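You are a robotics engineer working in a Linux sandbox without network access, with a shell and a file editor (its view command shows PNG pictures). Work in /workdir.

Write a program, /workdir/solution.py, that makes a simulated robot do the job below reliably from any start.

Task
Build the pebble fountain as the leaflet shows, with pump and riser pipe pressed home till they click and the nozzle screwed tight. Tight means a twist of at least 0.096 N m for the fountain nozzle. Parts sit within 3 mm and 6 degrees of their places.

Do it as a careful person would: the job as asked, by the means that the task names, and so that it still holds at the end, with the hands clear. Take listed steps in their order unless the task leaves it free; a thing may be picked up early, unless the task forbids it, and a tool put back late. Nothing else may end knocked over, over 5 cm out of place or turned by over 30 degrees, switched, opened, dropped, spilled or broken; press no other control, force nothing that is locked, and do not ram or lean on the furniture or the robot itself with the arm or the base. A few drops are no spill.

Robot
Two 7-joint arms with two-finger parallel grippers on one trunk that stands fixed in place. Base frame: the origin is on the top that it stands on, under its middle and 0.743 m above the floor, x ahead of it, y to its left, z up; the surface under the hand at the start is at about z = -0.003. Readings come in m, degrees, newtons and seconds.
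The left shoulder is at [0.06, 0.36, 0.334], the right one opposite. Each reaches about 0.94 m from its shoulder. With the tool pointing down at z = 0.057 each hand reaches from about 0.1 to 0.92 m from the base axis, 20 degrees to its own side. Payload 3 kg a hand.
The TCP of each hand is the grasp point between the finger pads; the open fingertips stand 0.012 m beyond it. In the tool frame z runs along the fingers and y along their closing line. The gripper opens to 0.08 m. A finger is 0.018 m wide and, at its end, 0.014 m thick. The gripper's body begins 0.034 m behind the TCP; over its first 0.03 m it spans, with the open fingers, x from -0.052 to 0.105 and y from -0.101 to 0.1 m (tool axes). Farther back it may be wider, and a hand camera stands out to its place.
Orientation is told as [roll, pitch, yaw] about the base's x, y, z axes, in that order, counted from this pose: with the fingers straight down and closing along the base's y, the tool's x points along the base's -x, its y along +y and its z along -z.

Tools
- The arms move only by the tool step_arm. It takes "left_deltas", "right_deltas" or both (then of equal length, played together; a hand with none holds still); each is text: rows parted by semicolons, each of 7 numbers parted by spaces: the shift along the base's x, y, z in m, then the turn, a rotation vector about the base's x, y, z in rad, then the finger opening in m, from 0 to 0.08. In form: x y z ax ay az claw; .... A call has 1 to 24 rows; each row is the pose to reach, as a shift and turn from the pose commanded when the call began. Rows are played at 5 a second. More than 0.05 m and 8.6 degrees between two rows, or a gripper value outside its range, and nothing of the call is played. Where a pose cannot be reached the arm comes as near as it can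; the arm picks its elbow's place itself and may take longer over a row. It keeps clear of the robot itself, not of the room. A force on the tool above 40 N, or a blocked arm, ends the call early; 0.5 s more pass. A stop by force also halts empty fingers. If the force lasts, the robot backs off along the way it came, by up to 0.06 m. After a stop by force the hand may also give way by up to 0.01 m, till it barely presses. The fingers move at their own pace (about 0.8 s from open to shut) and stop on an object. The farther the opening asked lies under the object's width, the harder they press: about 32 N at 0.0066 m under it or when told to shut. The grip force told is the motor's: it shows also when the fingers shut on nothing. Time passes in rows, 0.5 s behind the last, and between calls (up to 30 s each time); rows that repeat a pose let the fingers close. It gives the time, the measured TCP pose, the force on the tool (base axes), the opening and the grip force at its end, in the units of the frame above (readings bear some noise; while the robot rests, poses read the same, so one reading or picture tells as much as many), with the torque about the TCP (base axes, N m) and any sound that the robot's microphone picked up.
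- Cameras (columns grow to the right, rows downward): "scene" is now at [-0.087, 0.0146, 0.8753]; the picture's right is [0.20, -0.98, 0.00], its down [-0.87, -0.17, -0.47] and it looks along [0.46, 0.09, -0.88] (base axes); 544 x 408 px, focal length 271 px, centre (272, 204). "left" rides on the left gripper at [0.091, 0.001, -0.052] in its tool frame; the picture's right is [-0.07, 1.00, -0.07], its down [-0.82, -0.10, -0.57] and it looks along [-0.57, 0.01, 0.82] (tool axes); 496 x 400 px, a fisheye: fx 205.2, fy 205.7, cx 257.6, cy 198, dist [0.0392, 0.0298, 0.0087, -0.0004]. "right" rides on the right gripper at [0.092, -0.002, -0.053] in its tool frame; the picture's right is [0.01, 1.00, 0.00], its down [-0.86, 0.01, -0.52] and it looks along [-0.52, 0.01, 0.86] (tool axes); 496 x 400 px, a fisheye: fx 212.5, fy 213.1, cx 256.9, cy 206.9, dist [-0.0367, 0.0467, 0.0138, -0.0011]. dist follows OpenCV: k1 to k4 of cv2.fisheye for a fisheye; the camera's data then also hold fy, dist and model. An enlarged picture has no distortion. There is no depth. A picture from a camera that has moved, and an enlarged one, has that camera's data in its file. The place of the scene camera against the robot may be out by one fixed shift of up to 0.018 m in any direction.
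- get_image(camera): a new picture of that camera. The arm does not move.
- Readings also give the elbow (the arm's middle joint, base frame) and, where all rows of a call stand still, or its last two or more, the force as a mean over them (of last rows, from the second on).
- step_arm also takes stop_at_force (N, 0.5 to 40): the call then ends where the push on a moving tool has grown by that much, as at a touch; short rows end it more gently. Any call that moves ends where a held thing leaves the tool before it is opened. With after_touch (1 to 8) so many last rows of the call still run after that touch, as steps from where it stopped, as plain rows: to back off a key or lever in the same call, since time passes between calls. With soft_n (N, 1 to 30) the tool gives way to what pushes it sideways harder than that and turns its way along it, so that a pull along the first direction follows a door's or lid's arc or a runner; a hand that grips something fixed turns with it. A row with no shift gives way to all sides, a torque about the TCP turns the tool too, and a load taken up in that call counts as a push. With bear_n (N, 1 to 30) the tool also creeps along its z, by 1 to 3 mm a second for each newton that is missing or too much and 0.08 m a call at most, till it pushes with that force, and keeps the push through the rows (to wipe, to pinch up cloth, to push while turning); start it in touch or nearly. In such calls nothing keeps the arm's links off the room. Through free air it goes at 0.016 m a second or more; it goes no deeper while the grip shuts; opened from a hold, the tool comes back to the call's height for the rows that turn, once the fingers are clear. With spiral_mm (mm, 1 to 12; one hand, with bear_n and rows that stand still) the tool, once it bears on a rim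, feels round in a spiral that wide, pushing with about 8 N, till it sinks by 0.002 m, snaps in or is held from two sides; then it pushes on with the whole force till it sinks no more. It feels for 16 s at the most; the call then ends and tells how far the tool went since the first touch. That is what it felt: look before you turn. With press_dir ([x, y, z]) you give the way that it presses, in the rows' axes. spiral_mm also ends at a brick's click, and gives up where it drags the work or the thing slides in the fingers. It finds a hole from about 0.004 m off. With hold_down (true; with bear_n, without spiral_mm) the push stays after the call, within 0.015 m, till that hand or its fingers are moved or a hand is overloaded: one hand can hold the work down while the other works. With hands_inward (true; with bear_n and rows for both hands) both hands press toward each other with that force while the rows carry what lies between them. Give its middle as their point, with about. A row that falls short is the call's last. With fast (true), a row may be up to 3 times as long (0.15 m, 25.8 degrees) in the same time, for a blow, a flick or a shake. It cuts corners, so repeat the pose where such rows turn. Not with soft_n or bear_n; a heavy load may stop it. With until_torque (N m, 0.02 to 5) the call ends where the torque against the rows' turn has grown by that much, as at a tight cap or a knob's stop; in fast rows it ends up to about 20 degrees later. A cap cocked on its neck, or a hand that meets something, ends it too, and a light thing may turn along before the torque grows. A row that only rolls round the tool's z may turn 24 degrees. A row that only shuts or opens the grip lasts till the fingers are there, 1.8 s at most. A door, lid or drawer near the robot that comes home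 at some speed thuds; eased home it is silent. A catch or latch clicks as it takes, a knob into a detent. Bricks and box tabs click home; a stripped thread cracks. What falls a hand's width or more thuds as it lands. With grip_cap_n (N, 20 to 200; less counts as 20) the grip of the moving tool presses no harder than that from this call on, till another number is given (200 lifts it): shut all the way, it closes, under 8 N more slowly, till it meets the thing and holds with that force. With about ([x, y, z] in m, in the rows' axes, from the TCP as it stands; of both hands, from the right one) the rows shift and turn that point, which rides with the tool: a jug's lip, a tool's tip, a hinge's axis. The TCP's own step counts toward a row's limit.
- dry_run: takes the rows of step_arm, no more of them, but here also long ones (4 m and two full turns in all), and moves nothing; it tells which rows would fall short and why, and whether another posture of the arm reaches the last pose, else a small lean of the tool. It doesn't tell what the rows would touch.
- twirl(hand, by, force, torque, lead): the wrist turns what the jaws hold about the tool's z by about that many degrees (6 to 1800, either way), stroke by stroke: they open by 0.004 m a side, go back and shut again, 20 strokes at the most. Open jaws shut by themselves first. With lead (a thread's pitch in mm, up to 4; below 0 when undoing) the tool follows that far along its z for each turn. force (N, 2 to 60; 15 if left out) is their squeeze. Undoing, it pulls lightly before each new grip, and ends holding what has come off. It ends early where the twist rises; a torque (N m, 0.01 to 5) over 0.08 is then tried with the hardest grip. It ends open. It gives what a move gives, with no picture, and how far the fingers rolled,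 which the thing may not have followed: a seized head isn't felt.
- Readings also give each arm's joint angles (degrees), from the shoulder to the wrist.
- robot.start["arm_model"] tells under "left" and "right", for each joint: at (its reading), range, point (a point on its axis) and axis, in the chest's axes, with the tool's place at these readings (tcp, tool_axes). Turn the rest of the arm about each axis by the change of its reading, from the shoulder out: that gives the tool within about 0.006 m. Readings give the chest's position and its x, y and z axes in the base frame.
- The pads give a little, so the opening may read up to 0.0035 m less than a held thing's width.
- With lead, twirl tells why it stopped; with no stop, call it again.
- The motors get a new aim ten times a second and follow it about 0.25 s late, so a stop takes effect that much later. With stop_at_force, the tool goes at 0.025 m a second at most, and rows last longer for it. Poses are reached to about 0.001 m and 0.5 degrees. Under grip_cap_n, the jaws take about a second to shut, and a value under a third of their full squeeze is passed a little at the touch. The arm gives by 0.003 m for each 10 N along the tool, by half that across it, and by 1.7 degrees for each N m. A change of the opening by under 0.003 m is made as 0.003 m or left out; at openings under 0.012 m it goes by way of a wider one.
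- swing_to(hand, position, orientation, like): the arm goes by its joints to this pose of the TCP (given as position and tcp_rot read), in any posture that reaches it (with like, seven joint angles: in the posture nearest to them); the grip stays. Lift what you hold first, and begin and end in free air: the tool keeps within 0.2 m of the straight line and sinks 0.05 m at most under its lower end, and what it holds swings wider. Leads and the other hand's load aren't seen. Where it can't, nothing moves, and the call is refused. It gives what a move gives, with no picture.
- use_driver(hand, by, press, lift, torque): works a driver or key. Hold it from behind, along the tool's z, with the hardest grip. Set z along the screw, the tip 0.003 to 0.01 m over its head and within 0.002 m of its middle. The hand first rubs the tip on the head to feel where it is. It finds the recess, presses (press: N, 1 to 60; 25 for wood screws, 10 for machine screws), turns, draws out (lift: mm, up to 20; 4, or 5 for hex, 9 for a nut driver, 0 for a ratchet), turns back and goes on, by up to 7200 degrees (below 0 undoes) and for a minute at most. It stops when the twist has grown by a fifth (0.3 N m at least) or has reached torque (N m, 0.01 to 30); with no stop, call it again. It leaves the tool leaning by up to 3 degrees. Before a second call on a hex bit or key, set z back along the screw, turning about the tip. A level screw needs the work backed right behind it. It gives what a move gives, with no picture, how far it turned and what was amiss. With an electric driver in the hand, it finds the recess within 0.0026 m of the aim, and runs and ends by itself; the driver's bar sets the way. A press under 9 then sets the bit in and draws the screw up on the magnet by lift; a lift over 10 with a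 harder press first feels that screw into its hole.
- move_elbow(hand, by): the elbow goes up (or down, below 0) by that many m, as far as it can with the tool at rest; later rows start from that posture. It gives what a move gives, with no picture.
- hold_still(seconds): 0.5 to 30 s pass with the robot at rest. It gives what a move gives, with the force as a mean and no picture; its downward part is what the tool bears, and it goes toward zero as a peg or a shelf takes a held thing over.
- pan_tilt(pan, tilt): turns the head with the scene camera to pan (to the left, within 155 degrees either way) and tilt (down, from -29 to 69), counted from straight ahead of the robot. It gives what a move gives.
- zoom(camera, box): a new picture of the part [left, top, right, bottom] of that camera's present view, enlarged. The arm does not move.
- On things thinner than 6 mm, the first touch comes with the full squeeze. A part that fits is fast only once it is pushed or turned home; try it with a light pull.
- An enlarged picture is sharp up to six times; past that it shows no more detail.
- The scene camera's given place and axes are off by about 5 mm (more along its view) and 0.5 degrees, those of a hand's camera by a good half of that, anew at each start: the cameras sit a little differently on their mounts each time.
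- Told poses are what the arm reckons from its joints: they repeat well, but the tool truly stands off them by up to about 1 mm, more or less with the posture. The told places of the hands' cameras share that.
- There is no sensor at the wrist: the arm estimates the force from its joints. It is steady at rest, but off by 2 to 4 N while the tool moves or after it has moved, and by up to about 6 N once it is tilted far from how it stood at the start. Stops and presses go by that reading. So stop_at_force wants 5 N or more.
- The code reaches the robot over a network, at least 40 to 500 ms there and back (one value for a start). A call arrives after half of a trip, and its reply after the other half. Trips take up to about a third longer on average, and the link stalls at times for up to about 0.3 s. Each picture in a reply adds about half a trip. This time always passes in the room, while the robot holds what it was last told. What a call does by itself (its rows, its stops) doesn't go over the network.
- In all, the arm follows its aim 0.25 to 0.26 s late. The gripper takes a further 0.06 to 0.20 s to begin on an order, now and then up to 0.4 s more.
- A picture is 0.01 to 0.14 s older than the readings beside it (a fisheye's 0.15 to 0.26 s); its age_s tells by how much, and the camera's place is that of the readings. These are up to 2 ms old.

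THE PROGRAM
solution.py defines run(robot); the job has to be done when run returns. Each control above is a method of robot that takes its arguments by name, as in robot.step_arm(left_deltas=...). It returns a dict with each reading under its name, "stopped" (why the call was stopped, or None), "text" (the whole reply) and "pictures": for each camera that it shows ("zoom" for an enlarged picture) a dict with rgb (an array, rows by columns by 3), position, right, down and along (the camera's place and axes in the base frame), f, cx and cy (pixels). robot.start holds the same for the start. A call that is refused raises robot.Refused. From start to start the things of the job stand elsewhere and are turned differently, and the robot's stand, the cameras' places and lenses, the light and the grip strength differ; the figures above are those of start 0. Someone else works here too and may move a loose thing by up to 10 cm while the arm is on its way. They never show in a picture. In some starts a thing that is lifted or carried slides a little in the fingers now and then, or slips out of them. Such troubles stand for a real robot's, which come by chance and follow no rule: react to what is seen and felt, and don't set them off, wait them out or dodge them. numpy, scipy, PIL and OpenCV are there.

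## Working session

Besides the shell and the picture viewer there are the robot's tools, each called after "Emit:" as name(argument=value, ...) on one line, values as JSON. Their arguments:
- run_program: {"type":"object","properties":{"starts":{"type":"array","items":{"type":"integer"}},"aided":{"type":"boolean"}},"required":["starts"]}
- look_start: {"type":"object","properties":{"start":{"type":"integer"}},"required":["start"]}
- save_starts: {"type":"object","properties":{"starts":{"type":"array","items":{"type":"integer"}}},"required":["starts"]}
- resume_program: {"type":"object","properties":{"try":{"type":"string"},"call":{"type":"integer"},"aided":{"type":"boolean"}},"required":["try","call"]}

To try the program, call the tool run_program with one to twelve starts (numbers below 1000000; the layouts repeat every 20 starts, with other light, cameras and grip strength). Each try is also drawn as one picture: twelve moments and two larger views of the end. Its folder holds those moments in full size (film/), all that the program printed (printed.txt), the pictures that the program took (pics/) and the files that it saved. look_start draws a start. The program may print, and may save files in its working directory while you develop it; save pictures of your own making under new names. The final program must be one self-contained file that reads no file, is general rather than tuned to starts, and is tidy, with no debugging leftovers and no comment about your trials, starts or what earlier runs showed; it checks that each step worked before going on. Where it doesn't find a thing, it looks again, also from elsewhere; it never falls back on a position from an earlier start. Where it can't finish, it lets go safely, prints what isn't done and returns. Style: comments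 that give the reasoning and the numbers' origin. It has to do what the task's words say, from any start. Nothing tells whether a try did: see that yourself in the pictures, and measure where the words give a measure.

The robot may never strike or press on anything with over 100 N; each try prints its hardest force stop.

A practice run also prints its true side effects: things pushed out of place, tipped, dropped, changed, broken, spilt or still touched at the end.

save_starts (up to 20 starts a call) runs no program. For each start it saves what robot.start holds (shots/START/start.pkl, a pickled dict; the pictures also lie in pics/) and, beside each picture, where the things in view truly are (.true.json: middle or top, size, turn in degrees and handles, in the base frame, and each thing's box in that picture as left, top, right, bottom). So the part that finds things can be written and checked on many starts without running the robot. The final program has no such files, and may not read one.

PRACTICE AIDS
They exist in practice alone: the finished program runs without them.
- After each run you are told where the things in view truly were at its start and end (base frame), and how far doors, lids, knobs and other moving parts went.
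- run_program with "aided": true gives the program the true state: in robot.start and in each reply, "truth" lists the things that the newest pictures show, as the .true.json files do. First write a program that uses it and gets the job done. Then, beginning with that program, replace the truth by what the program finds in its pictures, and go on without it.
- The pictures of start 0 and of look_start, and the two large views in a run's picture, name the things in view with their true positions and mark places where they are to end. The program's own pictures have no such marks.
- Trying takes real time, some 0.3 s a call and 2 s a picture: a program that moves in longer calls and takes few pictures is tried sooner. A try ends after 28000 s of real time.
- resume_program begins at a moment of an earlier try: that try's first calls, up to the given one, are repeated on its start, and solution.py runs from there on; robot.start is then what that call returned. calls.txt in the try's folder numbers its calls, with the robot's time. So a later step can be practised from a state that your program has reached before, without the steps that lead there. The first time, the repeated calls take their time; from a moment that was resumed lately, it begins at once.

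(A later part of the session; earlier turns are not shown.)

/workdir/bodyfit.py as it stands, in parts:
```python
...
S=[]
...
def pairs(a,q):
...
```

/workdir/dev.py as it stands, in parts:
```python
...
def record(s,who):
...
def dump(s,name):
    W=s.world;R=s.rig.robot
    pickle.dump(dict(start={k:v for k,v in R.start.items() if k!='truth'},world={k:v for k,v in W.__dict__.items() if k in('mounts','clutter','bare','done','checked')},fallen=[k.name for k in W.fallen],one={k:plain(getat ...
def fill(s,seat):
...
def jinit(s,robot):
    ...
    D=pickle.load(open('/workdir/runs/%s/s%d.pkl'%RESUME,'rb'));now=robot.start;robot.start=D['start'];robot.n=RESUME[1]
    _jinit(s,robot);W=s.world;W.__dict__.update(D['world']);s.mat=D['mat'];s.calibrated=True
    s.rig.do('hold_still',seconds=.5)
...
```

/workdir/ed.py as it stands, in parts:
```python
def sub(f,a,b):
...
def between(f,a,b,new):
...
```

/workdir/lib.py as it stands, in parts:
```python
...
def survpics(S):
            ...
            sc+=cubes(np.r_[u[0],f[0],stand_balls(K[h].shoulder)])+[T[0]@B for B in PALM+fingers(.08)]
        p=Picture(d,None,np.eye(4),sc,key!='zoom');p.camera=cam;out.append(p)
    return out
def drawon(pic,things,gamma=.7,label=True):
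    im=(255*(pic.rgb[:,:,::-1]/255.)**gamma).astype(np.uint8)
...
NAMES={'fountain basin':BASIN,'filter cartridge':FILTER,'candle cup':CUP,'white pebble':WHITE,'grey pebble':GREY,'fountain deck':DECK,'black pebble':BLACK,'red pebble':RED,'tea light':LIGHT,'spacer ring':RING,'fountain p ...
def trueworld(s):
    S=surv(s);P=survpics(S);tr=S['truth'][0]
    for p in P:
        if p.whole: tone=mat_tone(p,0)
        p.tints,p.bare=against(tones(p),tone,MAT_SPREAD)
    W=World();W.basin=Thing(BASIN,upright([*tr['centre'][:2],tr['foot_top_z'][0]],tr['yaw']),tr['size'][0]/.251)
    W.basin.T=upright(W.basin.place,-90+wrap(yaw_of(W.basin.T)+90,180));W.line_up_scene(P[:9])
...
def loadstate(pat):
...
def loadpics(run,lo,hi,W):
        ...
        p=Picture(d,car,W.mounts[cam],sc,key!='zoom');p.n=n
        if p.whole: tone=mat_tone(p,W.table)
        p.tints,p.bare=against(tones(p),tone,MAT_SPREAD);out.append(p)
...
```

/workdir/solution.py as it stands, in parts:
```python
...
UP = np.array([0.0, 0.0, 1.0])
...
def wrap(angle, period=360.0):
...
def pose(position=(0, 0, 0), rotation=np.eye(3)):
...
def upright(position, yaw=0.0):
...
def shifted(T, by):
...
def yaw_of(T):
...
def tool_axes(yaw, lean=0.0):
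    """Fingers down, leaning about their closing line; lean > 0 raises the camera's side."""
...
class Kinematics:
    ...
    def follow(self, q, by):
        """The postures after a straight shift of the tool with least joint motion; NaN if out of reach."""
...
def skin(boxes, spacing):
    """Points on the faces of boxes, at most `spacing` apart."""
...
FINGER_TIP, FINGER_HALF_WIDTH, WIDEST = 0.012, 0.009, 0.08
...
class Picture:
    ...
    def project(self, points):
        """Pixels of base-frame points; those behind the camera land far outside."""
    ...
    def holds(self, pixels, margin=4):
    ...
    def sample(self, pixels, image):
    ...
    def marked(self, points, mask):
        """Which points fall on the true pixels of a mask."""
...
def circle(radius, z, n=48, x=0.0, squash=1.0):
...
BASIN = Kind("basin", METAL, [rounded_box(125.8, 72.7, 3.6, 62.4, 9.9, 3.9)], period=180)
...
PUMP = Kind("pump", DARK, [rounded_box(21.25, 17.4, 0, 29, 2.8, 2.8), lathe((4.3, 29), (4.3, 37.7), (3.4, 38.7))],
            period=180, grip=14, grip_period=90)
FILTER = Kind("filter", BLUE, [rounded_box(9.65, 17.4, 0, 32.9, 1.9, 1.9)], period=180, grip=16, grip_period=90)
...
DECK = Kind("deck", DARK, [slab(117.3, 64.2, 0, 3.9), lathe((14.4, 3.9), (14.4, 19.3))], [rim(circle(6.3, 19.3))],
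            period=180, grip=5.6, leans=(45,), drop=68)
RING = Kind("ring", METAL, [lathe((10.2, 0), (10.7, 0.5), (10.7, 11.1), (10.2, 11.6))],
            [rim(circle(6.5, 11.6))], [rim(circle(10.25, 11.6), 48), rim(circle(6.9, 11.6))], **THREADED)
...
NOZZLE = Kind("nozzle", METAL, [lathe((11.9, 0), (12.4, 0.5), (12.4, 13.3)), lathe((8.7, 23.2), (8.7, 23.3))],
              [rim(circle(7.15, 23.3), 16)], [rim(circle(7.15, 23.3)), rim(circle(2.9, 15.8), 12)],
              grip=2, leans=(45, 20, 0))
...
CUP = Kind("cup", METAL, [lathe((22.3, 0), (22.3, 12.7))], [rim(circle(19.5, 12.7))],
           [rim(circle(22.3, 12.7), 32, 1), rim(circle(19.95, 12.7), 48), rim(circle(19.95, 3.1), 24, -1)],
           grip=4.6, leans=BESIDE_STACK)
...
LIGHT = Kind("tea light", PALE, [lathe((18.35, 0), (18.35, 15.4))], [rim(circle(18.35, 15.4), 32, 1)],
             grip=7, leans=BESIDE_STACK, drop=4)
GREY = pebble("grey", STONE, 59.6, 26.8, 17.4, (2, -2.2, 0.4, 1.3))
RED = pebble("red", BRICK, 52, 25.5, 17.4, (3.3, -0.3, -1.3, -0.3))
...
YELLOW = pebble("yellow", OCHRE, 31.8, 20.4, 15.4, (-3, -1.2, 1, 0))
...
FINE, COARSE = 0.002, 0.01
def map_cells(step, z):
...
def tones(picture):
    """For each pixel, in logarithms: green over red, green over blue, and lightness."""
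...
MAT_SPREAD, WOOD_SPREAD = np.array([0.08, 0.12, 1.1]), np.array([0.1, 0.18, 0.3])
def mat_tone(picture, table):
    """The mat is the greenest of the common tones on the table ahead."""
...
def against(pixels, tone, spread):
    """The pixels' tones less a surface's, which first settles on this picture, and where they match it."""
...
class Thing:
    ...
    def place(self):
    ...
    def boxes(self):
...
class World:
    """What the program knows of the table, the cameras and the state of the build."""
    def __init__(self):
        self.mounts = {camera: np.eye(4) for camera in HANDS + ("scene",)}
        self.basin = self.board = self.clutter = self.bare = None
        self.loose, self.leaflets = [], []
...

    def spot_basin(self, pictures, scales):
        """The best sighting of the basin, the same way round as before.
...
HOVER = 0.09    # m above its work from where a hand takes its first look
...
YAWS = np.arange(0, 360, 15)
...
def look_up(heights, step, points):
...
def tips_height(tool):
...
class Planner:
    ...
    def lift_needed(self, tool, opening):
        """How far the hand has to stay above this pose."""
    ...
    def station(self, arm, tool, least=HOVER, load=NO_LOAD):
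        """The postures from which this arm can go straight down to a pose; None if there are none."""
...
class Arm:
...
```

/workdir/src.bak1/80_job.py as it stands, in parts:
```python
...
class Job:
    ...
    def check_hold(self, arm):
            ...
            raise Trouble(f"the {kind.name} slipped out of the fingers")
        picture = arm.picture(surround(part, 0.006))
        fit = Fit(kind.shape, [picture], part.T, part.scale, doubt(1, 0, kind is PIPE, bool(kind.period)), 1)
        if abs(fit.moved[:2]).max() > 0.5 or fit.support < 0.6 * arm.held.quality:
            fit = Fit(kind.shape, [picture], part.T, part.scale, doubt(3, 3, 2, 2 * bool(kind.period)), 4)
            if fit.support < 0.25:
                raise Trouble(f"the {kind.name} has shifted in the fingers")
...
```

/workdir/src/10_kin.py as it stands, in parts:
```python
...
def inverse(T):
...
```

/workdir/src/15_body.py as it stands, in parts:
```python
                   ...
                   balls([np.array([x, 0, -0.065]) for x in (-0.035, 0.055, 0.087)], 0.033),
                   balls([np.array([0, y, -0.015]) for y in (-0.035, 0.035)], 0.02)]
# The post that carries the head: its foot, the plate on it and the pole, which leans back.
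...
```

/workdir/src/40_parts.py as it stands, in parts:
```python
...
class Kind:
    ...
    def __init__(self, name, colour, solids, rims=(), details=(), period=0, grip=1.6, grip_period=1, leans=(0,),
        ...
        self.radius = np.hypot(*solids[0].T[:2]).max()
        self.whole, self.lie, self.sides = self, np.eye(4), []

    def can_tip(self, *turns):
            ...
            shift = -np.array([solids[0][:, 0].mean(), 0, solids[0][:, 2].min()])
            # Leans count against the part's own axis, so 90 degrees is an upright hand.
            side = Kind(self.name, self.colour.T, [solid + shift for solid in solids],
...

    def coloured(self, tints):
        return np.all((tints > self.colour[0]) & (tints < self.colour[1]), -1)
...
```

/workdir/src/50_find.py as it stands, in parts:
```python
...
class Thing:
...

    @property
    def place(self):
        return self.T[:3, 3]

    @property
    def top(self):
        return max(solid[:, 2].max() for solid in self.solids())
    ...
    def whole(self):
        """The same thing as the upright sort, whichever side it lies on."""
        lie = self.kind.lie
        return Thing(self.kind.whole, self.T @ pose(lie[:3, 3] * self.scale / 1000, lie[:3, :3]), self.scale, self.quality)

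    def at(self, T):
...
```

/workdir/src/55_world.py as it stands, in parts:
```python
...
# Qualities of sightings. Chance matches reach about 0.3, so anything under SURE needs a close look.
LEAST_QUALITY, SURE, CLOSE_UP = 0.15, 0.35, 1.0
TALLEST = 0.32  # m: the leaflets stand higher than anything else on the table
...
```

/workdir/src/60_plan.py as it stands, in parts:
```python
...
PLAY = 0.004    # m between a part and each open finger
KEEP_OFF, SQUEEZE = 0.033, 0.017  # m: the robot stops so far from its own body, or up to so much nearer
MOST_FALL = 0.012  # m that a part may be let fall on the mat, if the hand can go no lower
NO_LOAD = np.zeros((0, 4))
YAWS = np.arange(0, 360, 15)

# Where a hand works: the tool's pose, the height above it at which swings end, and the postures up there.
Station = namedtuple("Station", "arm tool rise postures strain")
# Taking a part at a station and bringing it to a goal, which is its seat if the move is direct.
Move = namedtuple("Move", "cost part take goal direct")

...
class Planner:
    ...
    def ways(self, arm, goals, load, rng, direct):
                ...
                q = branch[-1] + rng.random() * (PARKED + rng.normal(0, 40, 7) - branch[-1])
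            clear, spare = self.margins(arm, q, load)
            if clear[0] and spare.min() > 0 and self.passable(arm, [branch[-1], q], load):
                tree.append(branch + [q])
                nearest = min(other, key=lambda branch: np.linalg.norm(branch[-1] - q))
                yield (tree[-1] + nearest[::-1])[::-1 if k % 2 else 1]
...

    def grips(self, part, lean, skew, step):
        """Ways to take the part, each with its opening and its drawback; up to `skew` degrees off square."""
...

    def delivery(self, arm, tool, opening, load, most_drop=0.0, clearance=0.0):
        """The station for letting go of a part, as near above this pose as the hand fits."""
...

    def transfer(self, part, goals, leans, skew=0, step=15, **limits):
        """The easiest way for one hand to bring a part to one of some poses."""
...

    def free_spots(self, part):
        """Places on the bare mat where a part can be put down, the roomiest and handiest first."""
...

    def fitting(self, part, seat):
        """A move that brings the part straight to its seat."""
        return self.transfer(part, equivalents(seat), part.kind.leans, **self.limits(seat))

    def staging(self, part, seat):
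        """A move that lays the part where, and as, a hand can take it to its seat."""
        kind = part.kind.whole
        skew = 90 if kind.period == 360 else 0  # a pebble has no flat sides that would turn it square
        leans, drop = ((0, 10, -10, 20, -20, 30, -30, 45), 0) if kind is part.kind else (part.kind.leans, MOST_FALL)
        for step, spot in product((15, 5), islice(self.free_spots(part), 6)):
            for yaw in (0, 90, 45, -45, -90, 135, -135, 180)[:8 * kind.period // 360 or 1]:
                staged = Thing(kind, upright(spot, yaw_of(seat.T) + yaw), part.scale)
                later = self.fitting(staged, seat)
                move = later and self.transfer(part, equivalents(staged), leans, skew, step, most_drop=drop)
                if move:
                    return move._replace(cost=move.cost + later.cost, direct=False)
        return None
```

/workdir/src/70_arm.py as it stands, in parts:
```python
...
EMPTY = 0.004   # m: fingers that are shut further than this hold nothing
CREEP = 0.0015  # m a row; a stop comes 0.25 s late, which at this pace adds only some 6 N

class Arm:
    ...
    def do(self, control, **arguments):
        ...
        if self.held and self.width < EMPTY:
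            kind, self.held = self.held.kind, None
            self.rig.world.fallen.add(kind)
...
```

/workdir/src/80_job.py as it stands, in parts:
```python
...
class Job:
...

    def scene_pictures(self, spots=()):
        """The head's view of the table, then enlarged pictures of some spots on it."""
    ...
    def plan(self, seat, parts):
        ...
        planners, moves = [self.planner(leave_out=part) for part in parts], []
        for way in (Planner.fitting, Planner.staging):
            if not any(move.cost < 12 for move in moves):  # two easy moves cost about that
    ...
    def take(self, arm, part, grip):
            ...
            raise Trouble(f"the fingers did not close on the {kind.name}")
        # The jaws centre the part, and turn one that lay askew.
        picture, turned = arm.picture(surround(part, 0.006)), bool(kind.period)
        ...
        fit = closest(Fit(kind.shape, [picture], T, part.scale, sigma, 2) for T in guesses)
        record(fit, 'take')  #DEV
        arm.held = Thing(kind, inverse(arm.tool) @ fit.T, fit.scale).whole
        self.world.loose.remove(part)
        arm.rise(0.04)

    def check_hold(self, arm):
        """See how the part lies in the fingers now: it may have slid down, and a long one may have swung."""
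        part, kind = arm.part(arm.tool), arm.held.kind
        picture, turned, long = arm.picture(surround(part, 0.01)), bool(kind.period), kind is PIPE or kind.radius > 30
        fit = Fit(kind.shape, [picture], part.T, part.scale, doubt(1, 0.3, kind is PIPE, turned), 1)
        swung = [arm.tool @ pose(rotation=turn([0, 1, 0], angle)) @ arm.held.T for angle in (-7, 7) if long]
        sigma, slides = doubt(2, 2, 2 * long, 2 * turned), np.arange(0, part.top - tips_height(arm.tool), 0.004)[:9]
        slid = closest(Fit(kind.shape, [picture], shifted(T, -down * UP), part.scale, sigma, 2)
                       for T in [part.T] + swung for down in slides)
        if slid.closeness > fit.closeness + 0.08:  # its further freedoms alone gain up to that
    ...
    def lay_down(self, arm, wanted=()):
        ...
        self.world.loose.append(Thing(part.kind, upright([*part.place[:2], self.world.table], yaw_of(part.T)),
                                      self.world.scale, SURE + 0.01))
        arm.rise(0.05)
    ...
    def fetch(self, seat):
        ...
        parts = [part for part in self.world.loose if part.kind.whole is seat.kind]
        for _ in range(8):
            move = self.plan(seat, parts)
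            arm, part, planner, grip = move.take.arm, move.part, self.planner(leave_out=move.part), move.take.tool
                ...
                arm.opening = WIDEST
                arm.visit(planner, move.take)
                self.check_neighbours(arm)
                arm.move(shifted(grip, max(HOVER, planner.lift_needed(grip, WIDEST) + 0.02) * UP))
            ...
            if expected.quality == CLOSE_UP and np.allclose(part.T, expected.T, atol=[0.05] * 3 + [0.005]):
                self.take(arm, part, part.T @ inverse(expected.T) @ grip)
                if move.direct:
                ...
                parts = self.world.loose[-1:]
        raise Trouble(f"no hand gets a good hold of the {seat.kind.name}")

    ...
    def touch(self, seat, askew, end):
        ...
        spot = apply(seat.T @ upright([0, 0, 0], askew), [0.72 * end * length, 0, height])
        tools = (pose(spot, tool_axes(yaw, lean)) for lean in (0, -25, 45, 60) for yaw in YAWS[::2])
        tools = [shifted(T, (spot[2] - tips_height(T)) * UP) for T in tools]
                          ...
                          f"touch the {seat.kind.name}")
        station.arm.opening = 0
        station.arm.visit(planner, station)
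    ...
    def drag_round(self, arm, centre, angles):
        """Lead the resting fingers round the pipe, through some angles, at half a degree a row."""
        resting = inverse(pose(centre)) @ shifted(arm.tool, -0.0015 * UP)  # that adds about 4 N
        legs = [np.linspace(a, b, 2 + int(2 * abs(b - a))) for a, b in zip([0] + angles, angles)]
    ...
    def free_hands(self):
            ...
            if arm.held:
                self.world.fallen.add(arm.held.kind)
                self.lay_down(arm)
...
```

View /workdir/tmp/a.png

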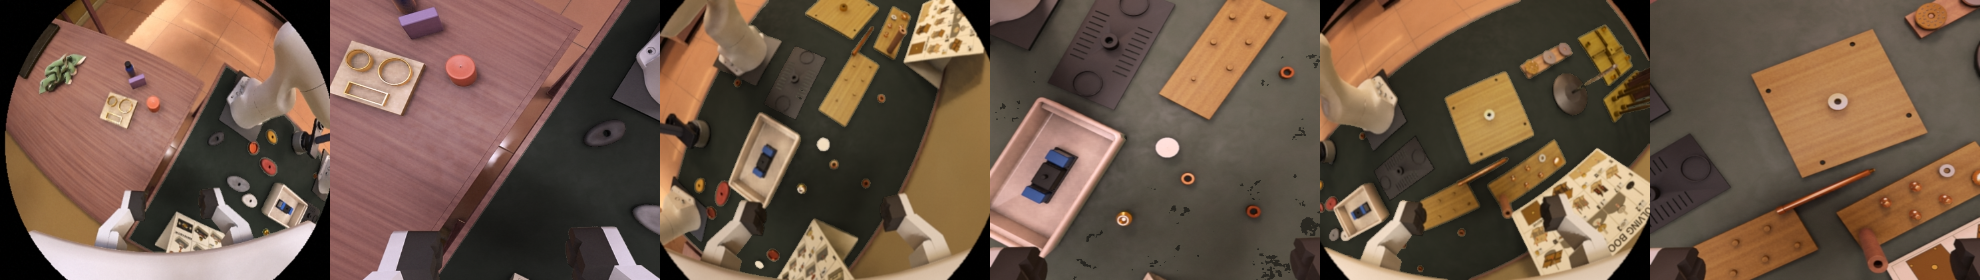

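```bash
cd /workdir && cat ed.py; cat t6.py; grep -n "mark_ground\|self.mat\b" src/*.py dev.py; grep -h "jaws<take" runs/04[03]*7[4-7]/log.txt | head -0; cat > tmp/x.py <<'E'
from lib import *
import re
from collections import defaultdict
R=defaultdict(list)
for lg in glob.glob('runs/04[03]*/log.txt'):
    L=open(lg).read().split('\n')
    for i,l in enumerate(L):
        m=re.match(r'  fit (\d\d)(_\d+_take) ',l)
        if m:
            D=pickle.load(open(lg[:-7]+'f'+m[1]+m[2]+'.pkl','rb'));k=STEPS[int(m[1])][0];w=float(re.search(r' w ([\d.]+)',L[i-1])[1]);h=L[i-1].split()[3]=='r'
            R[k.name].append(round(1000*(w-width_across(Thing(k,D['T'],D['kit']),D['tools'][h])),1))
for k,v in R.items(): print(k,np.sort(v))
E
./py tmp/x.py
```

```text
def sub(f,a,b):
    f=f if '.' in f else __import__('glob').glob(f'/workdir/src/{f}*')[0]
    s=open(f).read();assert s.count(a)==1,(f,a,s.count(a));open(f,'w').write(s.replace(a,b))
def between(f,a,b,new):
    f=f if '.' in f else __import__('glob').glob(f'/workdir/src/{f}*')[0]
    s=open(f).read();assert s.count(a)==1,(f,a,s.count(a));i=s.index(a);j=s.index(b,i+1) if b else len(s);open(f,'w').write(s[:i]+new+s[j:])
exec(open('lib.py').read())
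from multiprocessing import Pool
cv2.setNumThreads(1)
def one(s):
    t0=time.time()
    S,P,W=trueworld(s)
    W.find_parts(P);W.find_leaflets(P);miss=[st[0] for st in STEPS];[miss.remove(t.kind) for t in W.loose];W.loose.sort(key=lambda t:-t.quality);W.map_clutter([p for p in P if p.whole])
    bad=[];errs=[]
    for t in S['truth'][1:]:
        d=min([1000*np.linalg.norm(f.place[:2]-t['centre'][:2]) for f in W.loose if f.kind is NAMES[t['name']]],default=999)
        if d>8: bad.append((t['name'],t['centre'],int(d)))
        else: errs.append(d)
    false=best_of(t for t in W.all if not any(t.overlaps(o) for o in W.loose+[W.basin]))
    conf=max((t.quality/o.quality,t.kind.name,o.kind.name) for t in W.all for o in W.loose if t.kind is not o.kind and t.overlaps(o))
    print(s,'%.0fs'%(time.time()-t0),'miss',[k.name for k in miss],bad,'err %.1f'%max(errs),'low',[(t.kind.name,'%.2f'%t.quality) for t in W.loose[-2:]],'false %s %.2f'%(false.kind.name,false.quality),'conf %.2f %s/%s'%conf,flush=True)
    row=[]
    for t in sorted(W.loose,key=lambda t:t.kind.name):
        u=t.pic.project(t.place);r=pixels_per_mm(t.pic,t.place)*(t.kind.radius+15)
        row.append(cv2.resize(cv2.getRectSubPix(t.pic.rgb[:,:,::-1].copy(),(int(2*r),)*2,tuple(u)),(80,80)))
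    pickle.dump(dict(basin=W.basin.T,scale=W.scale,board=W.board.T,clutter=W.clutter,bare=W.bare,leaflets=[(l.T,l.scale) for l in W.leaflets],start=S['start'],loose=[(t.kind.name,t.T,t.quality) for t in W.loose]),open(f'tmp/w{s}.pkl','wb'))
    return np.hstack(row)
with Pool(2) as p: ims=p.map(one,[int(a) for a in sys.argv[1:]] or STARTS,1)
mont(ims,'tmp/a.png',1,1)
src/80_job.py:35:        self.mat = {}  # its tone, for each camera
src/80_job.py:57:    def mark_ground(self, camera, pictures, anew=False):
src/80_job.py:58:        if anew or camera not in self.mat:
src/80_job.py:59:            self.mat[camera] = mat_tone(pictures[0], self.world.table)
src/80_job.py:61:            picture.tints, picture.bare = against(tones(picture), self.mat[camera], MAT_SPREAD)
src/80_job.py:70:        return self.mark_ground("scene", [whole] + tiles, anew=True)
src/80_job.py:104:        basin = world.spot_basin(self.mark_ground(arm.hand, [arm.picture()]), BASIN_SCALES)
src/80_job.py:138:                pictures += self.mark_ground(arm.hand, views, anew=True)
src/80_job.py:143:        picture = self.mark_ground(arm.hand, [arm.picture()])[0]
pump [-0.7 -0.7 -0.6 -0.5 -0.5 -0.5 -0.4 -0.4 -0.4 -0.4 -0.4 -0.3 -0.2 -0.2 -0. ]
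filter [-1.4 -0.8 -0.8 -0.8 -0.8 -0.7 -0.7 -0.7 -0.6 -0.6 -0.6 -0.6 -0.5 -0.5 -0.5 -0.4 -0.4 -0.3 -0.2 -0.2 -0.1  0.  -0.   0.1]
pipe [-0.5 -0.4 -0.3 -0.3 -0.2 -0.2 -0.2 -0. ]
deck [-0.5 -0.4 -0.3 -0.1 -0.1 -0.   0.1  0.2]
grey pebble [-2.7 -2.7 -2.7 -2.7 -2.6 -2.6 -2.6 -2.6 -2.6]
ring [-1.3 -1.3 -1.3 -1.2 -1.2 -1.2 -1.2 -1.2 -1.2 -1.1 -1.1 -1.1 -1.1 -1.1 -1.1 -1.1 -1.  -1.  -1.  -1.  -0.9 -0.9 -0.9 -0.8 -0.8]
red pebble [-2.  -2.  -1.9 -1.9 -1.9 -1.8 -1.8 -1.7 -1.7]
white pebble [-2.4 -2.1 -2.1 -2.1 -2.  -2.  -1.9]
black pebble [-3.  -2.8 -2.8 -2.7 -2.6]
yellow pebble [-3.2 -3.  -3.  -2.7]
nozzle [-0.6 -0.4 -0.3 -0.2]
cup [-0.6 -0.4 -0.4 -0.3 -0.2 -0.2 -0.2  0.1  0.1]
tea light [-2.6 -2.3 -2.2 -1.9 -1.9 -1.9 -1.5 -1.5]
```

```bash
cd /workdir && cat > tmp/e.py <<'E'
from ed import *
between('80','    def mark_ground(','    def scene_pictures','')
sub('80','''        self.mat = {}  # its tone, for each camera
''','')
s=open('src/80_job.py').read().replace('self.mark_ground(','self.world.mark_ground(').replace('world.spot_basin(self.world.mark','world.spot_basin(world.mark').replace('pictures += self.world.mark','pictures += world.mark');open('src/80_job.py','w').write(s)
sub('55','''        self.basin = self.board = self.clutter''','''        self.mat = {}  # its tone, for each camera
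        self.basin = self.board = self.clutter''')
sub('55','''    def spot_basin(''','''    def mark_ground(self, camera, pictures, anew=False):
        """Mark the mat in a whole picture and in enlarged parts of it, which have a colour cast of their own."""
        whole, cells = pictures[0], map_cells(COARSE, self.table).reshape(-1, 3)
        if anew or camera not in self.mat:
            self.mat[camera] = mat_tone(whole, self.table)
        whole.tints, whole.bare = against(tones(whole), self.mat[camera], MAT_SPREAD)
        for picture in pictures[1:]:
            image, pixels = tones(picture), picture.project(cells[whole.marked(cells, whole.bare)])
            pixels = pixels[picture.holds(pixels)]
            tone = np.median(picture.sample(pixels[None], image)[0], 0) if len(pixels) > 50 else self.mat[camera]
            picture.tints, picture.bare = against(image, tone, MAT_SPREAD)
        return pictures

    def spot_basin(''')
sub('dev.py',"mat=s.mat,","mat=W.mat,");sub('dev.py',"s.mat=D['mat']","W.mat=D['mat']")
sub('80','''                arm.visit(planner, move.take)
''','''                arm.visit(self.planner(), move.take)
''')
between('lib.py',"    for p in P:\n        if p.whole: tone=mat_tone(p,0)","    W=World();W.basin=Thing(BASIN,upright([*tr","    markall(P,World())\n")
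sub('lib.py',"def trueworld(s):","""def markall(P,W):
    I=[i for i,p in enumerate(P) if p.whole]
    for a,b in zip(I,I[1:]+[len(P)]): W.mark_ground('x',P[a:b],True)
    return P
def trueworld(s):""")
between('lib.py',"        if p.whole: tone=mat_tone(p,W.table)",None,"        out.append(p)\n    return markall(out,W)\n")
E
./py tmp/e.py; cat exp.sh build.sh; cat > e6.py <<'E'

def run(robot):
    job=Job(robot)
    for _ in range(3):
        try: job.survey();break
        except Trouble as t: print(t)
    W=job.world;rng=np.random.default_rng(int(1e4*abs(W.basin.place[1])));out=[]
    for kind in (RED,YELLOW,GREY,RING,FILTER,PUMP,CUP,LIGHT,DECK,NOZZLE):
      try:
        part=[p for p in W.loose if p.kind is kind][0];pl=job.planner(part);found=[]
        for by in circle(.04,0,8):
            if max(look_up(pl.heights,FINE,skin(part.boxes(),.004)+s*by).max() for s in(.5,1))>W.table+.001: continue
            for lean in [[0,0,20,-20,45][rng.integers(5)]]:
              for yaw in YAWS[::3]:
                T=pose([*part.place[:2],part.top],tool_axes(yaw,lean));T=shifted(T,(part.top-tips_height(T))*UP)
                if max(pl.lift_needed(shifted(T,s*by-.004*UP),0) for s in(0,.5,1))>0: continue
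                found+=[(s.strain,s,by,lean) for s in (pl.station(a,T) for a in job.arms) if s and pl.station(s.arm,shifted(T,by))]
            if found: break
        if not found: continue
        _,st,by,lean=min(found,key=first);arm=st.arm;arm.opening=WIDEST
        arm.visit(job.planner(),st);arm.move(shifted(st.tool,HOVER*UP));p0=part.place.copy();job.examine(arm,part);arm.jaws(0)
        T=shifted(st.tool,part.place-p0);T0=part.T
        h=job.feel_down(arm,T,.006,-.004);at=shifted(arm.tool,-.002*UP)
        ok=arm.follow([shifted(at,s*by) for s in np.linspace(0,1,11)]);F=arm.reading('contact_force')
        arm.rise(HOVER);arm.jaws(WIDEST);part.T=shifted(T0,by)
        try: job.examine(arm,part);r='%s yaw %.0f'%((1000*(part.place-T0[:3,3]-by))[:2].round(),wrap(yaw_of(part.T)-yaw_of(T0)))
        except Trouble: r='lost';part.T=T0
        print(kind.name,'lean',lean,(1000*by[:2]).round(),'h %.1f'%(1000*h),ok,F,r)
      except Trouble as t: print(kind.name,t)
E
cat src/*.py e6.py | grep -v '#DEV$' > solution.py; ./py -c "import solution" 2>&1 | tail -3
```

```text
#!/bin/sh
cat src/10_kin.py src/20_cam.py src/30_fit.py exp_common.py "$1" > solution.py
#!/bin/sh
# build.sh final | build.sh ["python lines appended, e.g. RESUME=('029_start60',120);UNTIL=3;TRIES=1"]
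cd /workdir
if [ "$1" = final ]; then cat src/*.py | grep -v '#DEV' > solution.py
else (echo "import os;os.environ['OPENBLAS_NUM_THREADS']='1'"; cat src/*.py dev.py; echo "$1") > solution.py; fi
python3 -c "compile(open('solution.py').read(),'s','exec')"
```

Emit:
run_program(starts=[84,94,95])

```text
start 84: the program ran to its end; ended at 442 s after 211 calls; force stops 0; side effects: none; picture: runs/044_start84/film.png
truly, at the start (base frame, m): fountain basin middle [0.227, 0.113, 0.025], turned 5.0 degrees; filter cartridge middle [0.021, 0.199, 0.01], turned 131.0 degrees; filter cartridge middle [0.093, -0.111, 0.01], turned 179.0 degrees; fountain deck middle [0.21, 0.339, 0.004], turned -77.0 degrees; candle cup middle [0.46, -0.204, 0.0], turned -47.0 degrees; tea light middle [0.25, -0.037, 0.002], turned -12.0 degrees; candle cup middle [0.41, -0.281, 0.0], turned 4.0 degrees; tea light middle [0.43, 0.034, 0.002], turned -91.0 degrees; grey pebble middle [0.297, -0.156, 0.003], turned -87.0 degrees; red pebble middle [0.45, -0.113, 0.003], turned 151.0 degrees; white pebble middle [0.307, -0.273, 0.002], turned -51.0 degrees; spacer ring middle [0.458, 0.279, 0.0], turned -49.0 degrees; black pebble middle [0.122, -0.237, 0.002], turned 14.0 degrees; spacer ring middle [0.513, 0.427, 0.0], turned -62.0 degrees; yellow pebble middle [0.014, -0.155, 0.002], turned -79.0 degrees; fountain pump middle [0.182, -0.15, 0.013], turned 118.0 degrees
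truly, at the end (base frame, m): fountain basin middle [0.227, 0.113, 0.025], turned 5.0 degrees; filter cartridge middle [0.021, 0.199, 0.01], turned 131.0 degrees; filter cartridge middle [0.133, -0.11, 0.01], turned 178.0 degrees; fountain deck middle [0.21, 0.339, 0.004], turned -77.0 degrees; candle cup middle [0.493, -0.204, 0.0], turned -46.0 degrees; tea light middle [0.25, -0.037, 0.002], turned -12.0 degrees; candle cup middle [0.41, -0.281, 0.0], turned 4.0 degrees; tea light middle [0.456, 0.061, 0.002], turned -91.0 degrees; grey pebble middle [0.337, -0.156, 0.002], turned -87.0 degrees; spacer ring middle [0.317, 0.509, 0.0], turned 162.0 degrees; red pebble middle [0.451, -0.074, 0.003], turned 151.0 degrees; spacer ring middle [0.343, 0.434, 0.009], turned -46.0 degrees; white pebble middle [0.307, -0.273, 0.002], turned -51.0 degrees; spacer ring middle [0.458, 0.279, 0.0], turned -49.0 degrees; black pebble middle [0.122, -0.237, 0.002], turned 14.0 degrees; spacer ring middle [0.513, 0.427, 0.0], turned -62.0 degrees
red pebble lean 20 [ 0. 40.] h 1.0 True [-0.7, -0.2, 4.0] [ 1. -1.] yaw -1
yellow pebble lean 20 [40.  0.] h 0.9 True [-0.9, -2.0, 5.5] [-1.  1.] yaw -0
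grey pebble lean 45 [40.  0.] h 1.0 True [-1.5, -0.3, 5.0] [0. 0.] yaw 0
filter lean 20 [40.  0.] h 1.0 True [-0.8, 1.7, 6.2] [1. 0.] yaw -0
pump lean -20 [40.  0.] h 0.6 True [0.8, -0.5, -0.4] lost
cup lean 45 [40.  0.] h -3.6 True [-1.4, 4.0, 0.7] [-8. -1.] yaw 0
tea light lean 0 [28. 28.] h 1.7 True [-2.0, -2.9, 4.7] [-2. -2.] yaw 0
nozzle lean 45 [28. 28.] h 0.6 True [0.3, -1.4, 5.3] [-2. -3.] yaw -0

start 94: the program ran to its end; ended at 357 s after 185 calls; force stops 0; side effects: none; picture: runs/044_start94/film.png
truly, at the start (base frame, m): fountain basin middle [0.361, 0.104, 0.027], turned -98.0 degrees; filter cartridge middle [0.135, 0.172, 0.013], turned 101.0 degrees; filter cartridge middle [0.259, 0.184, 0.013], turned 175.0 degrees; fountain deck middle [0.347, 0.399, 0.006], turned -98.0 degrees; candle cup middle [0.279, -0.282, 0.003], turned 56.0 degrees; tea light middle [0.34, -0.084, 0.004], turned 17.0 degrees; candle cup middle [0.184, -0.224, 0.003], turned 178.0 degrees; tea light middle [0.354, -0.307, 0.004], turned 77.0 degrees; grey pebble middle [0.037, -0.169, 0.005], turned 56.0 degrees; spacer ring middle [0.644, 0.377, 0.002], turned 57.0 degrees; red pebble middle [0.366, -0.4, 0.005], turned -43.0 degrees; white pebble middle [0.545, 0.14, 0.004], turned -101.0 degrees; spacer ring middle [0.51, 0.385, 0.012], turned 60.0 degrees; black pebble middle [0.414, -0.196, 0.004], turned -113.0 degrees; spacer ring middle [0.636, 0.175, 0.002], turned 109.0 degrees; yellow pebble middle [0.2, 0.059, 0.004], turned -13.0 degrees
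truly, at the end (base frame, m): fountain basin middle [0.361, 0.104, 0.027], turned -98.0 degrees; filter cartridge middle [0.135, 0.172, 0.013], turned 101.0 degrees; filter cartridge middle [0.287, 0.214, 0.013], turned 175.0 degrees; fountain deck middle [0.386, 0.4, 0.006], turned -97.0 degrees; candle cup middle [0.305, -0.257, 0.003], turned 59.0 degrees; tea light middle [0.378, -0.085, 0.004], turned 17.0 degrees; candle cup middle [0.184, -0.224, 0.003], turned 178.0 degrees; tea light middle [0.354, -0.307, 0.004], turned 77.0 degrees; grey pebble middle [0.075, -0.169, 0.005], turned 56.0 degrees; spacer ring middle [0.644, 0.377, 0.002], turned 57.0 degrees; red pebble middle [0.406, -0.399, 0.005], turned -43.0 degrees; spacer ring middle [0.195, 0.26, 0.002], turned -148.0 degrees; white pebble middle [0.545, 0.14, 0.004], turned -101.0 degrees; spacer ring middle [0.51, 0.385, 0.012], turned 60.0 degrees; black pebble middle [0.414, -0.196, 0.004], turned -113.0 degrees; spacer ring middle [0.636, 0.175, 0.002], turned 109.0 degrees
red pebble lean 0 [40.  0.] h 0.6 True [-1.9, 0.3, 7.0] [-0.  1.] yaw -0
yellow pebble lean 0 [40.  0.] h -4.0 True [-1.4, -0.1, -0.5] lost
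grey pebble lean 45 [40.  0.] h 0.5 True [-6.3, -2.2, 7.3] [-1. -0.] yaw -0
filter lean 0 [28. 28.] h 0.7 True [-0.7, -1.1, 3.5] [-1.  1.] yaw -0
cup lean 0 [28. 28.] h -4.0 True [-0.7, -1.0, -1.4] [-3. -3.] yaw -0
tea light lean 20 [40.  0.] h 0.9 True [-3.2, -0.4, 5.0] [-2. -1.] yaw -0
deck lean 0 [40.  0.] h 0.7 True [-3.2, 0.5, 7.3] [-1.  0.] yaw 1

start 95: the program ran to its end; ended at 471 s after 215 calls; force stops 0; side effects: none; picture: runs/044_start95/film.png
truly, at the start (base frame, m): fountain basin middle [0.423, -0.178, 0.025], turned 178.0 degrees; filter cartridge middle [0.204, -0.137, 0.011], turned 161.0 degrees; filter cartridge middle [0.113, -0.123, 0.011], turned 24.0 degrees; fountain deck middle [0.22, 0.12, 0.004], turned 24.0 degrees; candle cup middle [0.211, -0.532, 0.001], turned -168.0 degrees; tea light middle [0.509, -0.574, 0.002], turned 157.0 degrees; candle cup middle [0.507, -0.352, 0.001], turned -151.0 degrees; tea light middle [0.496, -0.449, 0.002], turned -156.0 degrees; grey pebble middle [0.496, -0.684, 0.003], turned -74.0 degrees; spacer ring middle [0.581, -0.012, 0.0], turned -157.0 degrees; red pebble middle [0.393, -0.337, 0.003], turned -67.0 degrees; spacer ring middle [0.194, -0.214, 0.0], turned 128.0 degrees; white pebble middle [0.157, -0.628, 0.003], turned 173.0 degrees; spacer ring middle [0.628, -0.172, 0.0], turned -155.0 degrees; black pebble middle [0.336, -0.474, 0.003], turned -104.0 degrees; spacer ring middle [0.438, 0.0, 0.01], turned 69.0 degrees
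truly, at the end (base frame, m): fountain basin middle [0.423, -0.178, 0.025], turned 178.0 degrees; filter cartridge middle [0.243, -0.137, 0.011], turned 161.0 degrees; filter cartridge middle [0.113, -0.123, 0.011], turned 24.0 degrees; fountain deck middle [0.259, 0.12, 0.004], turned 22.0 degrees; tea light middle [0.509, -0.574, 0.002], turned 157.0 degrees; candle cup middle [0.543, -0.356, 0.001], turned -151.0 degrees; tea light middle [0.533, -0.449, 0.002], turned -156.0 degrees; grey pebble middle [0.534, -0.684, 0.003], turned -76.0 degrees; spacer ring middle [0.581, -0.012, 0.0], turned -157.0 degrees; red pebble middle [0.365, -0.395, 0.003], turned -75.0 degrees; spacer ring middle [0.194, -0.214, 0.0], turned 128.0 degrees; white pebble middle [0.157, -0.628, 0.003], turned 173.0 degrees; spacer ring middle [0.628, -0.172, 0.0], turned -155.0 degrees; black pebble middle [0.336, -0.474, 0.003], turned -104.0 degrees; yellow pebble middle [0.308, -0.356, 0.002], turned 171.0 degrees; fountain pump middle [0.263, -0.415, 0.014], turned 110.0 degrees
red pebble lean -20 [40.  0.] h -3.4 True [-0.4, -0.5, -1.1] lost
yellow pebble lean 20 [40.  0.] h 0.6 True [-3.4, 0.5, 4.1] [-1.  1.] yaw 0
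grey pebble lean 0 [40.  0.] h 1.5 True [-4.0, 1.7, 4.9] [-2.  0.] yaw -2
filter lean 0 [40.  0.] h 0.9 True [-2.5, -0.1, 5.3] [-0.  0.] yaw -0
pump lean 0 [28. 28.] h 0.9 True [-3.6, -2.0, 25.0] [-2. -0.] yaw -0
cup lean 45 [40.  0.] h -3.6 True [-1.3, -0.6, -1.6] [-4. -3.] yaw -0
tea light lean 0 [40.  0.] h 1.5 True [-1.5, -0.7, 4.7] [-2.  0.] yaw 0
deck lean 0 [40.  0.] h 1.5 True [-2.8, 0.9, 5.3] [-1.  0.] yaw -2
nozzle lean 45 [ 0. 40.] h 1.2 True [1.9, 2.7, 5.5] [-0. -7.] yaw 0
```

```bash
cd /workdir && cat > tmp/x.py <<'E'
from bodyfit import *
import lib
for f in sorted(glob.glob('runs/043*78/t*.pkl'))[1:]:
    W,A=loadstate(f[5:-4]);S.append((A[0],A[0].q,.08,'body'))
B=[(a,q,w) for a,q,w,why in S if why and pairs(a,q)[0][1] in('hand-oth','hand-stand') and pairs(a,q)[0][3] in(0,2,3) and pairs(a,q)[0][0]>8]
B=B[:-3]+[s[:3] for s in S[-4:]]
H=HAND_BALLS
def two(y,z,r): return balls([np.array([0,s*y,z]) for s in(1,-1)],r)
for nm,HB in dict(now=H,a=np.r_[H[:-2],two(.083,-.052,.03),two(.04,-.005,.022)],b=np.r_[H[:-2],two(.085,-.048,.027),two(.042,-.003,.024)],c=np.r_[H[:-2],two(.045,-.008,.028)],d=np.r_[H[:-2],two(.045,-.002,.022)]).items():
    g=[]
    for a,q,w in B:
        T=a.kinematics.forward(q)[0];s=HB.copy();s[:,:3]=apply(T[0],s[:,:3]);g.append(1000*gap(s,np.r_[a.stand,a.neighbour[:6]]))
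    g=np.array(g);w=np.array([b[2] for b in B]);print(nm,np.percentile(g[:-4][w[:-4]<.05],[0,5,25,50,75,95,100]).round(),np.percentile(g[:-4][w[:-4]>.05],[0,5,25,50,75,95,100]).round(),g[-4:].round())
E
./py tmp/x.py
```

```text
now [11. 16. 22. 26. 29. 32. 35.] [14. 16. 22. 24. 27. 32. 35.] [36. 41. 43. 45.]
a [11. 16. 22. 26. 29. 32. 35.] [14. 16. 22. 24. 27. 32. 34.] [34. 37. 40. 42.]
b [11. 16. 22. 26. 29. 32. 35.] [14. 16. 22. 24. 27. 30. 34.] [34. 37. 37. 37.]
c [11. 15. 21. 26. 29. 32. 35.] [14. 16. 22. 23. 27. 30. 32.] [36. 35. 34. 35.]
d [11. 16. 22. 26. 29. 32. 35.] [14. 16. 22. 24. 27. 30. 34.] [36. 37. 36. 37.]
```

```bash
cd /workdir && cp -r src src.bak2 && cat > tmp/e.py <<'E'
from ed import *
sub('15','balls([np.array([0, y, -0.015]) for y in (-0.035, 0.035)], 0.02)]','balls([np.array([0, y, -0.008]) for y in (-0.045, 0.045)], 0.028)]')
sub('60','KEEP_OFF, SQUEEZE = 0.033, 0.017','KEEP_OFF, SQUEEZE = 0.036, 0.018')
sub('60','''MOST_FALL = 0.012  #''','''MOST_FALL = 0.015  #''')
sub('60','''YAWS = np.arange(0, 360, 15)
''','''YAWS = np.arange(0, 360, 15)
ANY_LEAN = (0, 10, -10, 20, -20, 30, -30, 45)  # beyond these, the camera or the housing meets the table
RIGHTING = (60, 75, 45, 90, -60, -75, -45)     # against the axis of a part that lies, so 90 is an upright hand
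''')
sub('60','''# Taking a part at a station and bringing it to a goal, which is its seat if the move is direct.
Move = namedtuple("Move", "cost part take goal direct")''','''# Taking a part at a station and bringing it to a goal: through the air, or dragged along the ground.
Move = namedtuple("Move", "cost part take goal dragged")''')
between('60','    def grips(self','    def delivery','''    def takes(self, part, leans, step=15):
        """Stations for taking the part, `step` degrees apart, each with the fingers' opening and their load."""
        kind = part.kind
        for lean, yaw, along in product(leans, range(0, 360, max(step, kind.grip_period)), kind.grip_shifts):
            grip = shifted(grip_on(part, yaw, lean), along * part.T[:3, 0] / 1000)
            # On a part that lies on its side, only some of them come from above with the fingers level.
            if abs(grip[2, 1]) > 0.06 or grip[2, 2] > -0.6:
                continue
            opening = opening_for(part, grip)
            higher = self.lift_needed(grip, opening)
            if opening <= WIDEST and higher <= np.ptp(part.solids()[0][:, 2]) / 4:
                grip = shifted(grip, higher * UP)
                load = load_balls(part, grip)
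                for arm in self.arms:
                    station = self.station(arm, grip, self.rise_needed(grip, HOVER, load))
                    if station:
                        yield station._replace(strain=station.strain + 200 * higher + abs(along) / 30), opening, load

    def touches(self, spot, shifts):
        """Stations for resting the shut fingers on a spot, with room for some shifts from there."""
        for lean, yaw in product((0, -25, 45, 60), YAWS[::2]):
            tool = pose(spot, tool_axes(yaw, lean))
            tool = shifted(tool, (spot[2] - tips_height(tool)) * UP)
            if all(self.lift_needed(shifted(tool, by), 0) < 0.002 for by in shifts):
                yield from filter(None, (self.station(arm, tool) for arm in self.arms))

''')
between('60','    def transfer(self','    def free_spots','''    def transfer(self, part, goal, leans, step=15, **limits):
        """The easiest way for one hand to carry a part to a goal."""
        best, source = None, part if part.kind is goal.kind else part.whole
        for rank, lean in enumerate(leans):
            if best and best.cost < 6 + rank:  # easy enough: the later leans are second choices
                break
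            for (take, opening, load), T in product(self.takes(source, [lean], step), equivalents(goal)):
                leave = self.delivery(take.arm, T @ inverse(source.T) @ take.tool, opening, load, **limits)
                if leave and (not best or take.strain + leave.strain + rank < best.cost):
                    best = Move(take.strain + leave.strain + rank, part, take, goal, False)
        return best

''')
between('60','    def fitting(self',None,'''    def fitting(self, part, seat):
        """A move that brings the part straight to its seat."""
        return self.transfer(part, seat, RIGHTING if part.kind.tipped else part.kind.leans, **self.limits(seat))

    def staging(self, part, seat):
        """A move that lays the part out in the open, on its feet if possible, and turned to suit the next move."""
        ways = [(part.whole, RIGHTING, 15, MOST_FALL)] * part.kind.tipped + [(part, ANY_LEAN, k, 0) for k in (15, 5)]
        for source, leans, step, fall in ways:
            spots = islice(self.free_spots(part), 6 * any(self.takes(source, leans, step)))
            for spot, yaw in product(spots, (0, 90, 45, -45, -90, 135, -135, 180)[:source.kind.period // 45 or 1]):
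                staged = source.at(upright(spot, yaw_of(seat.T) + yaw))
                later = self.fitting(staged, seat)
                if source.kind.tipped and not later:
                    later = self.transfer(staged, seat.at(staged.T), RIGHTING, most_drop=MOST_FALL)
                move = later and self.transfer(part, staged, leans, step, most_drop=fall + 0.002)
                if move:
                    return move._replace(cost=move.cost + later.cost)
        return None

    def dragging(self, part, seat):
        """A move that slides the part, under the shut fingers, to where a hand can take it with ease."""
        if part.kind is PIPE:  # it would topple
            return None
        underside = skin(part.boxes(), 0.004)
        for by in np.concatenate([circle(radius, 0, 16) for radius in (0.03, 0.06, 0.1, 0.15)]):
            shifts, goal = np.linspace(0 * by, by, 9), part.at(shifted(part.T, by))
            uneven = np.mean(abs(look_up(self.heights, FINE, underside + shifts[:, None]) - part.place[2]) > 0.005, 1)
            if uneven.max() > uneven[0] or not any(take.strain < 7 for take, *_ in self.takes(goal, ANY_LEAN)):
                continue
            for station in sorted(self.touches(part.summit, shifts), key=lambda station: station.strain):
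                ends = station.arm.kinematics.follow(station.postures, by - station.rise * UP)
                clear, spare = self.margins(station.arm, np.nan_to_num(ends, nan=999))
                postures = station.postures[clear & (spare.min(1) > -SQUEEZE / 2)]
                if len(postures):  # two easy moves are still to come
                    return Move(station.strain + 14, part, station._replace(postures=postures), goal, True)
        return None
''')
sub('60','''            clear, spare = self.margins(arm, q, load)
            if clear[0] and spare.min() > 0 and self.passable(arm, [branch[-1], q], load):
''','''            clear, spare = self.margins(arm, q, load)
            root, tip = arm.kinematics.forward([branch[0], q])[0][:, 2, 3]
            if clear[0] and spare.min() > 0 and tip > min(root, 0.3) and self.passable(arm, [branch[-1], q], load):
''')
sub('50','''    @property
    def whole(self):''','''    @property
    def summit(self):
        return np.r_[self.place[:2], self.top]

    @property
    def whole(self):''')
sub('50','''        lie = self.kind.lie
        return Thing(self.kind.whole, self.T @ pose(lie[:3, 3] * self.scale / 1000, lie[:3, :3]), self.scale, self.quality)
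''','''        lie = pose(self.kind.lie[:3, 3] * self.scale / 1000, self.kind.lie[:3, :3])
        return Thing(self.kind.whole, self.T @ lie, self.scale, self.quality)
''')
sub('40','''        self.whole, self.lie, self.sides = self, np.eye(4), []
''','''        self.whole, self.lie, self.sides, self.tipped, self.grip_shifts = self, np.eye(4), [], False, [0]
''')
between('40','''            # Leans count against''','''    def coloured''','''            side = Kind(self.name, self.colour.T, [solid + shift for solid in solids], grip_period=90,
                        period=360 if len(solids) > 1 else 180, grip=max(1.6, np.ptp(solids[0][:, 2]) / 2 - 9))
            side.whole, side.lie, side.tipped = self, pose(shift, R), True
            side.grip_shifts = [along for along in range(-60, 61, 30) if abs(along) < side.radius - 10] or [0]
            self.sides.append(side)

''')
sub('70','kind, self.held = self.held.kind, None','kind, self.held = self.held.kind.whole, None')
sub('80','self.world.fallen.add(arm.held.kind)','self.world.fallen.add(arm.held.kind.whole)')
sub('80','for way in (Planner.fitting, Planner.staging):','for way in (Planner.fitting, Planner.staging, Planner.dragging):')
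between('80','''        # The jaws centre the part, and turn''','''        record(fit, 'take')''','''        picture = arm.picture(surround(part, 0.006))
        guesses = [part.T, match_near(kind.shape, part, picture, 3)]  # the jaws have centred it
        sigma = doubt(2, 0.8, kind.whole is PIPE, 2 * bool(kind.period), size=0.4)
        fit = closest(Fit(kind.shape, [picture], T, part.scale, sigma, 2) for T in guesses)
''')
sub('80','''fit.T, fit.scale).whole
        self.world.loose.remove(part)
        arm.rise(0.04)
''','''fit.T, fit.scale)
        self.world.loose.remove(part)
        arm.rise(0.04)

    def drag(self, arm, part, tool, by):
        """Rest the shut fingers on a part and slide it along; they grip it better than the mat does."""
        arm.jaws(0)
        self.feel_down(arm, tool, 0.006, -0.004)
        arm.glide(shifted(arm.tool, -BEARING * UP))
        arm.glide(shifted(arm.tool, by - BEARING * UP), 0.004, stop_at_force=2.5 * TOUCH)
        arm.rise(0.04)
        part.T, part.quality = shifted(part.T, by), JUST_MOVED
''')
sub('80','self.world.scale, SURE + 0.01))','self.world.scale, JUST_MOVED))')
sub('55','LEAST_QUALITY, SURE, CLOSE_UP = 0.15, 0.35, 1.0','LEAST_QUALITY, SURE, JUST_MOVED, CLOSE_UP = 0.15, 0.35, 0.5, 1.0')
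sub('70','''CREEP = 0.0015''','''BEARING = 0.002  # m: aiming so far into a thing presses on it with about 5 N
CREEP = 0.0015''')
sub('80','''shifted(arm.tool, -0.0015 * UP)  # that adds about 4 N''','''shifted(arm.tool, -BEARING * UP)''')
between('80','''                self.take(arm, part, part.T @ inverse(expected.T) @ grip)''','''        raise Trouble(f"no hand gets''','''                grip = part.T @ inverse(expected.T) @ grip
                if move.dragged:
                    self.drag(arm, part, grip, move.goal.place - expected.place)
                    continue
                self.take(arm, part, grip)
                if not move.goal.kind.tipped:
                    arm.held = arm.held.whole
                if move.goal is seat:
                    return arm
                self.lay_down(arm, equivalents(move.goal))
                parts = self.world.loose[-1:]
''')
sub('80','''        for _ in range(8):
            move = self.plan''','''        for _ in range(12):
            move = self.plan''')
between('80','''        tools = (pose(spot, tool_axes(yaw, lean))''','''        station.arm.opening = 0''','''        station = easiest(planner.touches(spot, circle(0.005, 0, 6)), f"touch the {seat.kind.name}")
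''')
E
./py tmp/e.py; grep -n "def examine" -A18 src/80_job.py | head -3; cat > tmp/x.py <<'E'
from lib import *
for pat in ('043*93/t218','043*72/t231','043*78/t420'):
    W,A=loadstate(pat);seat=W.seated(STEPS[W.done])
    for a in A: a.q=PARKED
    part=[t for t in W.loose if t.kind.whole is seat.kind][0]
    if '93' in pat: part.kind=FILTER.sides[1];part.T=part.T@upright([0,0,0],90)
    for _ in range(5):
        pl=Planner(W,A,part)
        for way in ('fitting','staging','dragging'):
            t=time.time();m=getattr(pl,way)(part,seat);print(way,'%.1fs'%(time.time()-t),end=' ')
            if m: break
        if not m: print('NONE');break
        print('cost %.1f'%m.cost,m.take.arm.hand,'lean %.0f'%(180-tilt_of(m.take.tool)),part.place,'->',m.goal.place,m.goal.kind.tipped)
        if m.goal is seat: break
        part.kind,part.T=m.goal.kind,m.goal.T
E
./py tmp/x.py
```

```text
157:    def examine(self, arm, part):
158-        """Settle from close by that the part is what it seemed, and just how it lies."""
159-        world, whole, fits = self.world, part.kind.whole, []
fitting 0.0s staging 0.0s dragging 1.1s NONE
fitting 0.1s staging 1.5s cost 33.0 left lean 45 [ 0.07  0.22 -0.  ] -> [ 0.56  0.42 -0.  ] True
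fitting 0.2s staging 0.8s cost 20.2 left lean 45 [ 0.56  0.42 -0.  ] -> [ 0.56  0.42 -0.  ] False
fitting 0.1s cost 4.5 left lean 0 [ 0.56  0.42 -0.  ] -> [0.3  0.02 0.01] False
fitting 0.1s staging 0.2s dragging 6.9s cost 16.8 left lean 25 [ 0.09 -0.22 -0.01] -> [ 0.14 -0.2  -0.01] False
fitting 0.1s cost 5.8 left lean 45 [ 0.14 -0.2  -0.01] -> [0.37 0.1  0.09] False
```

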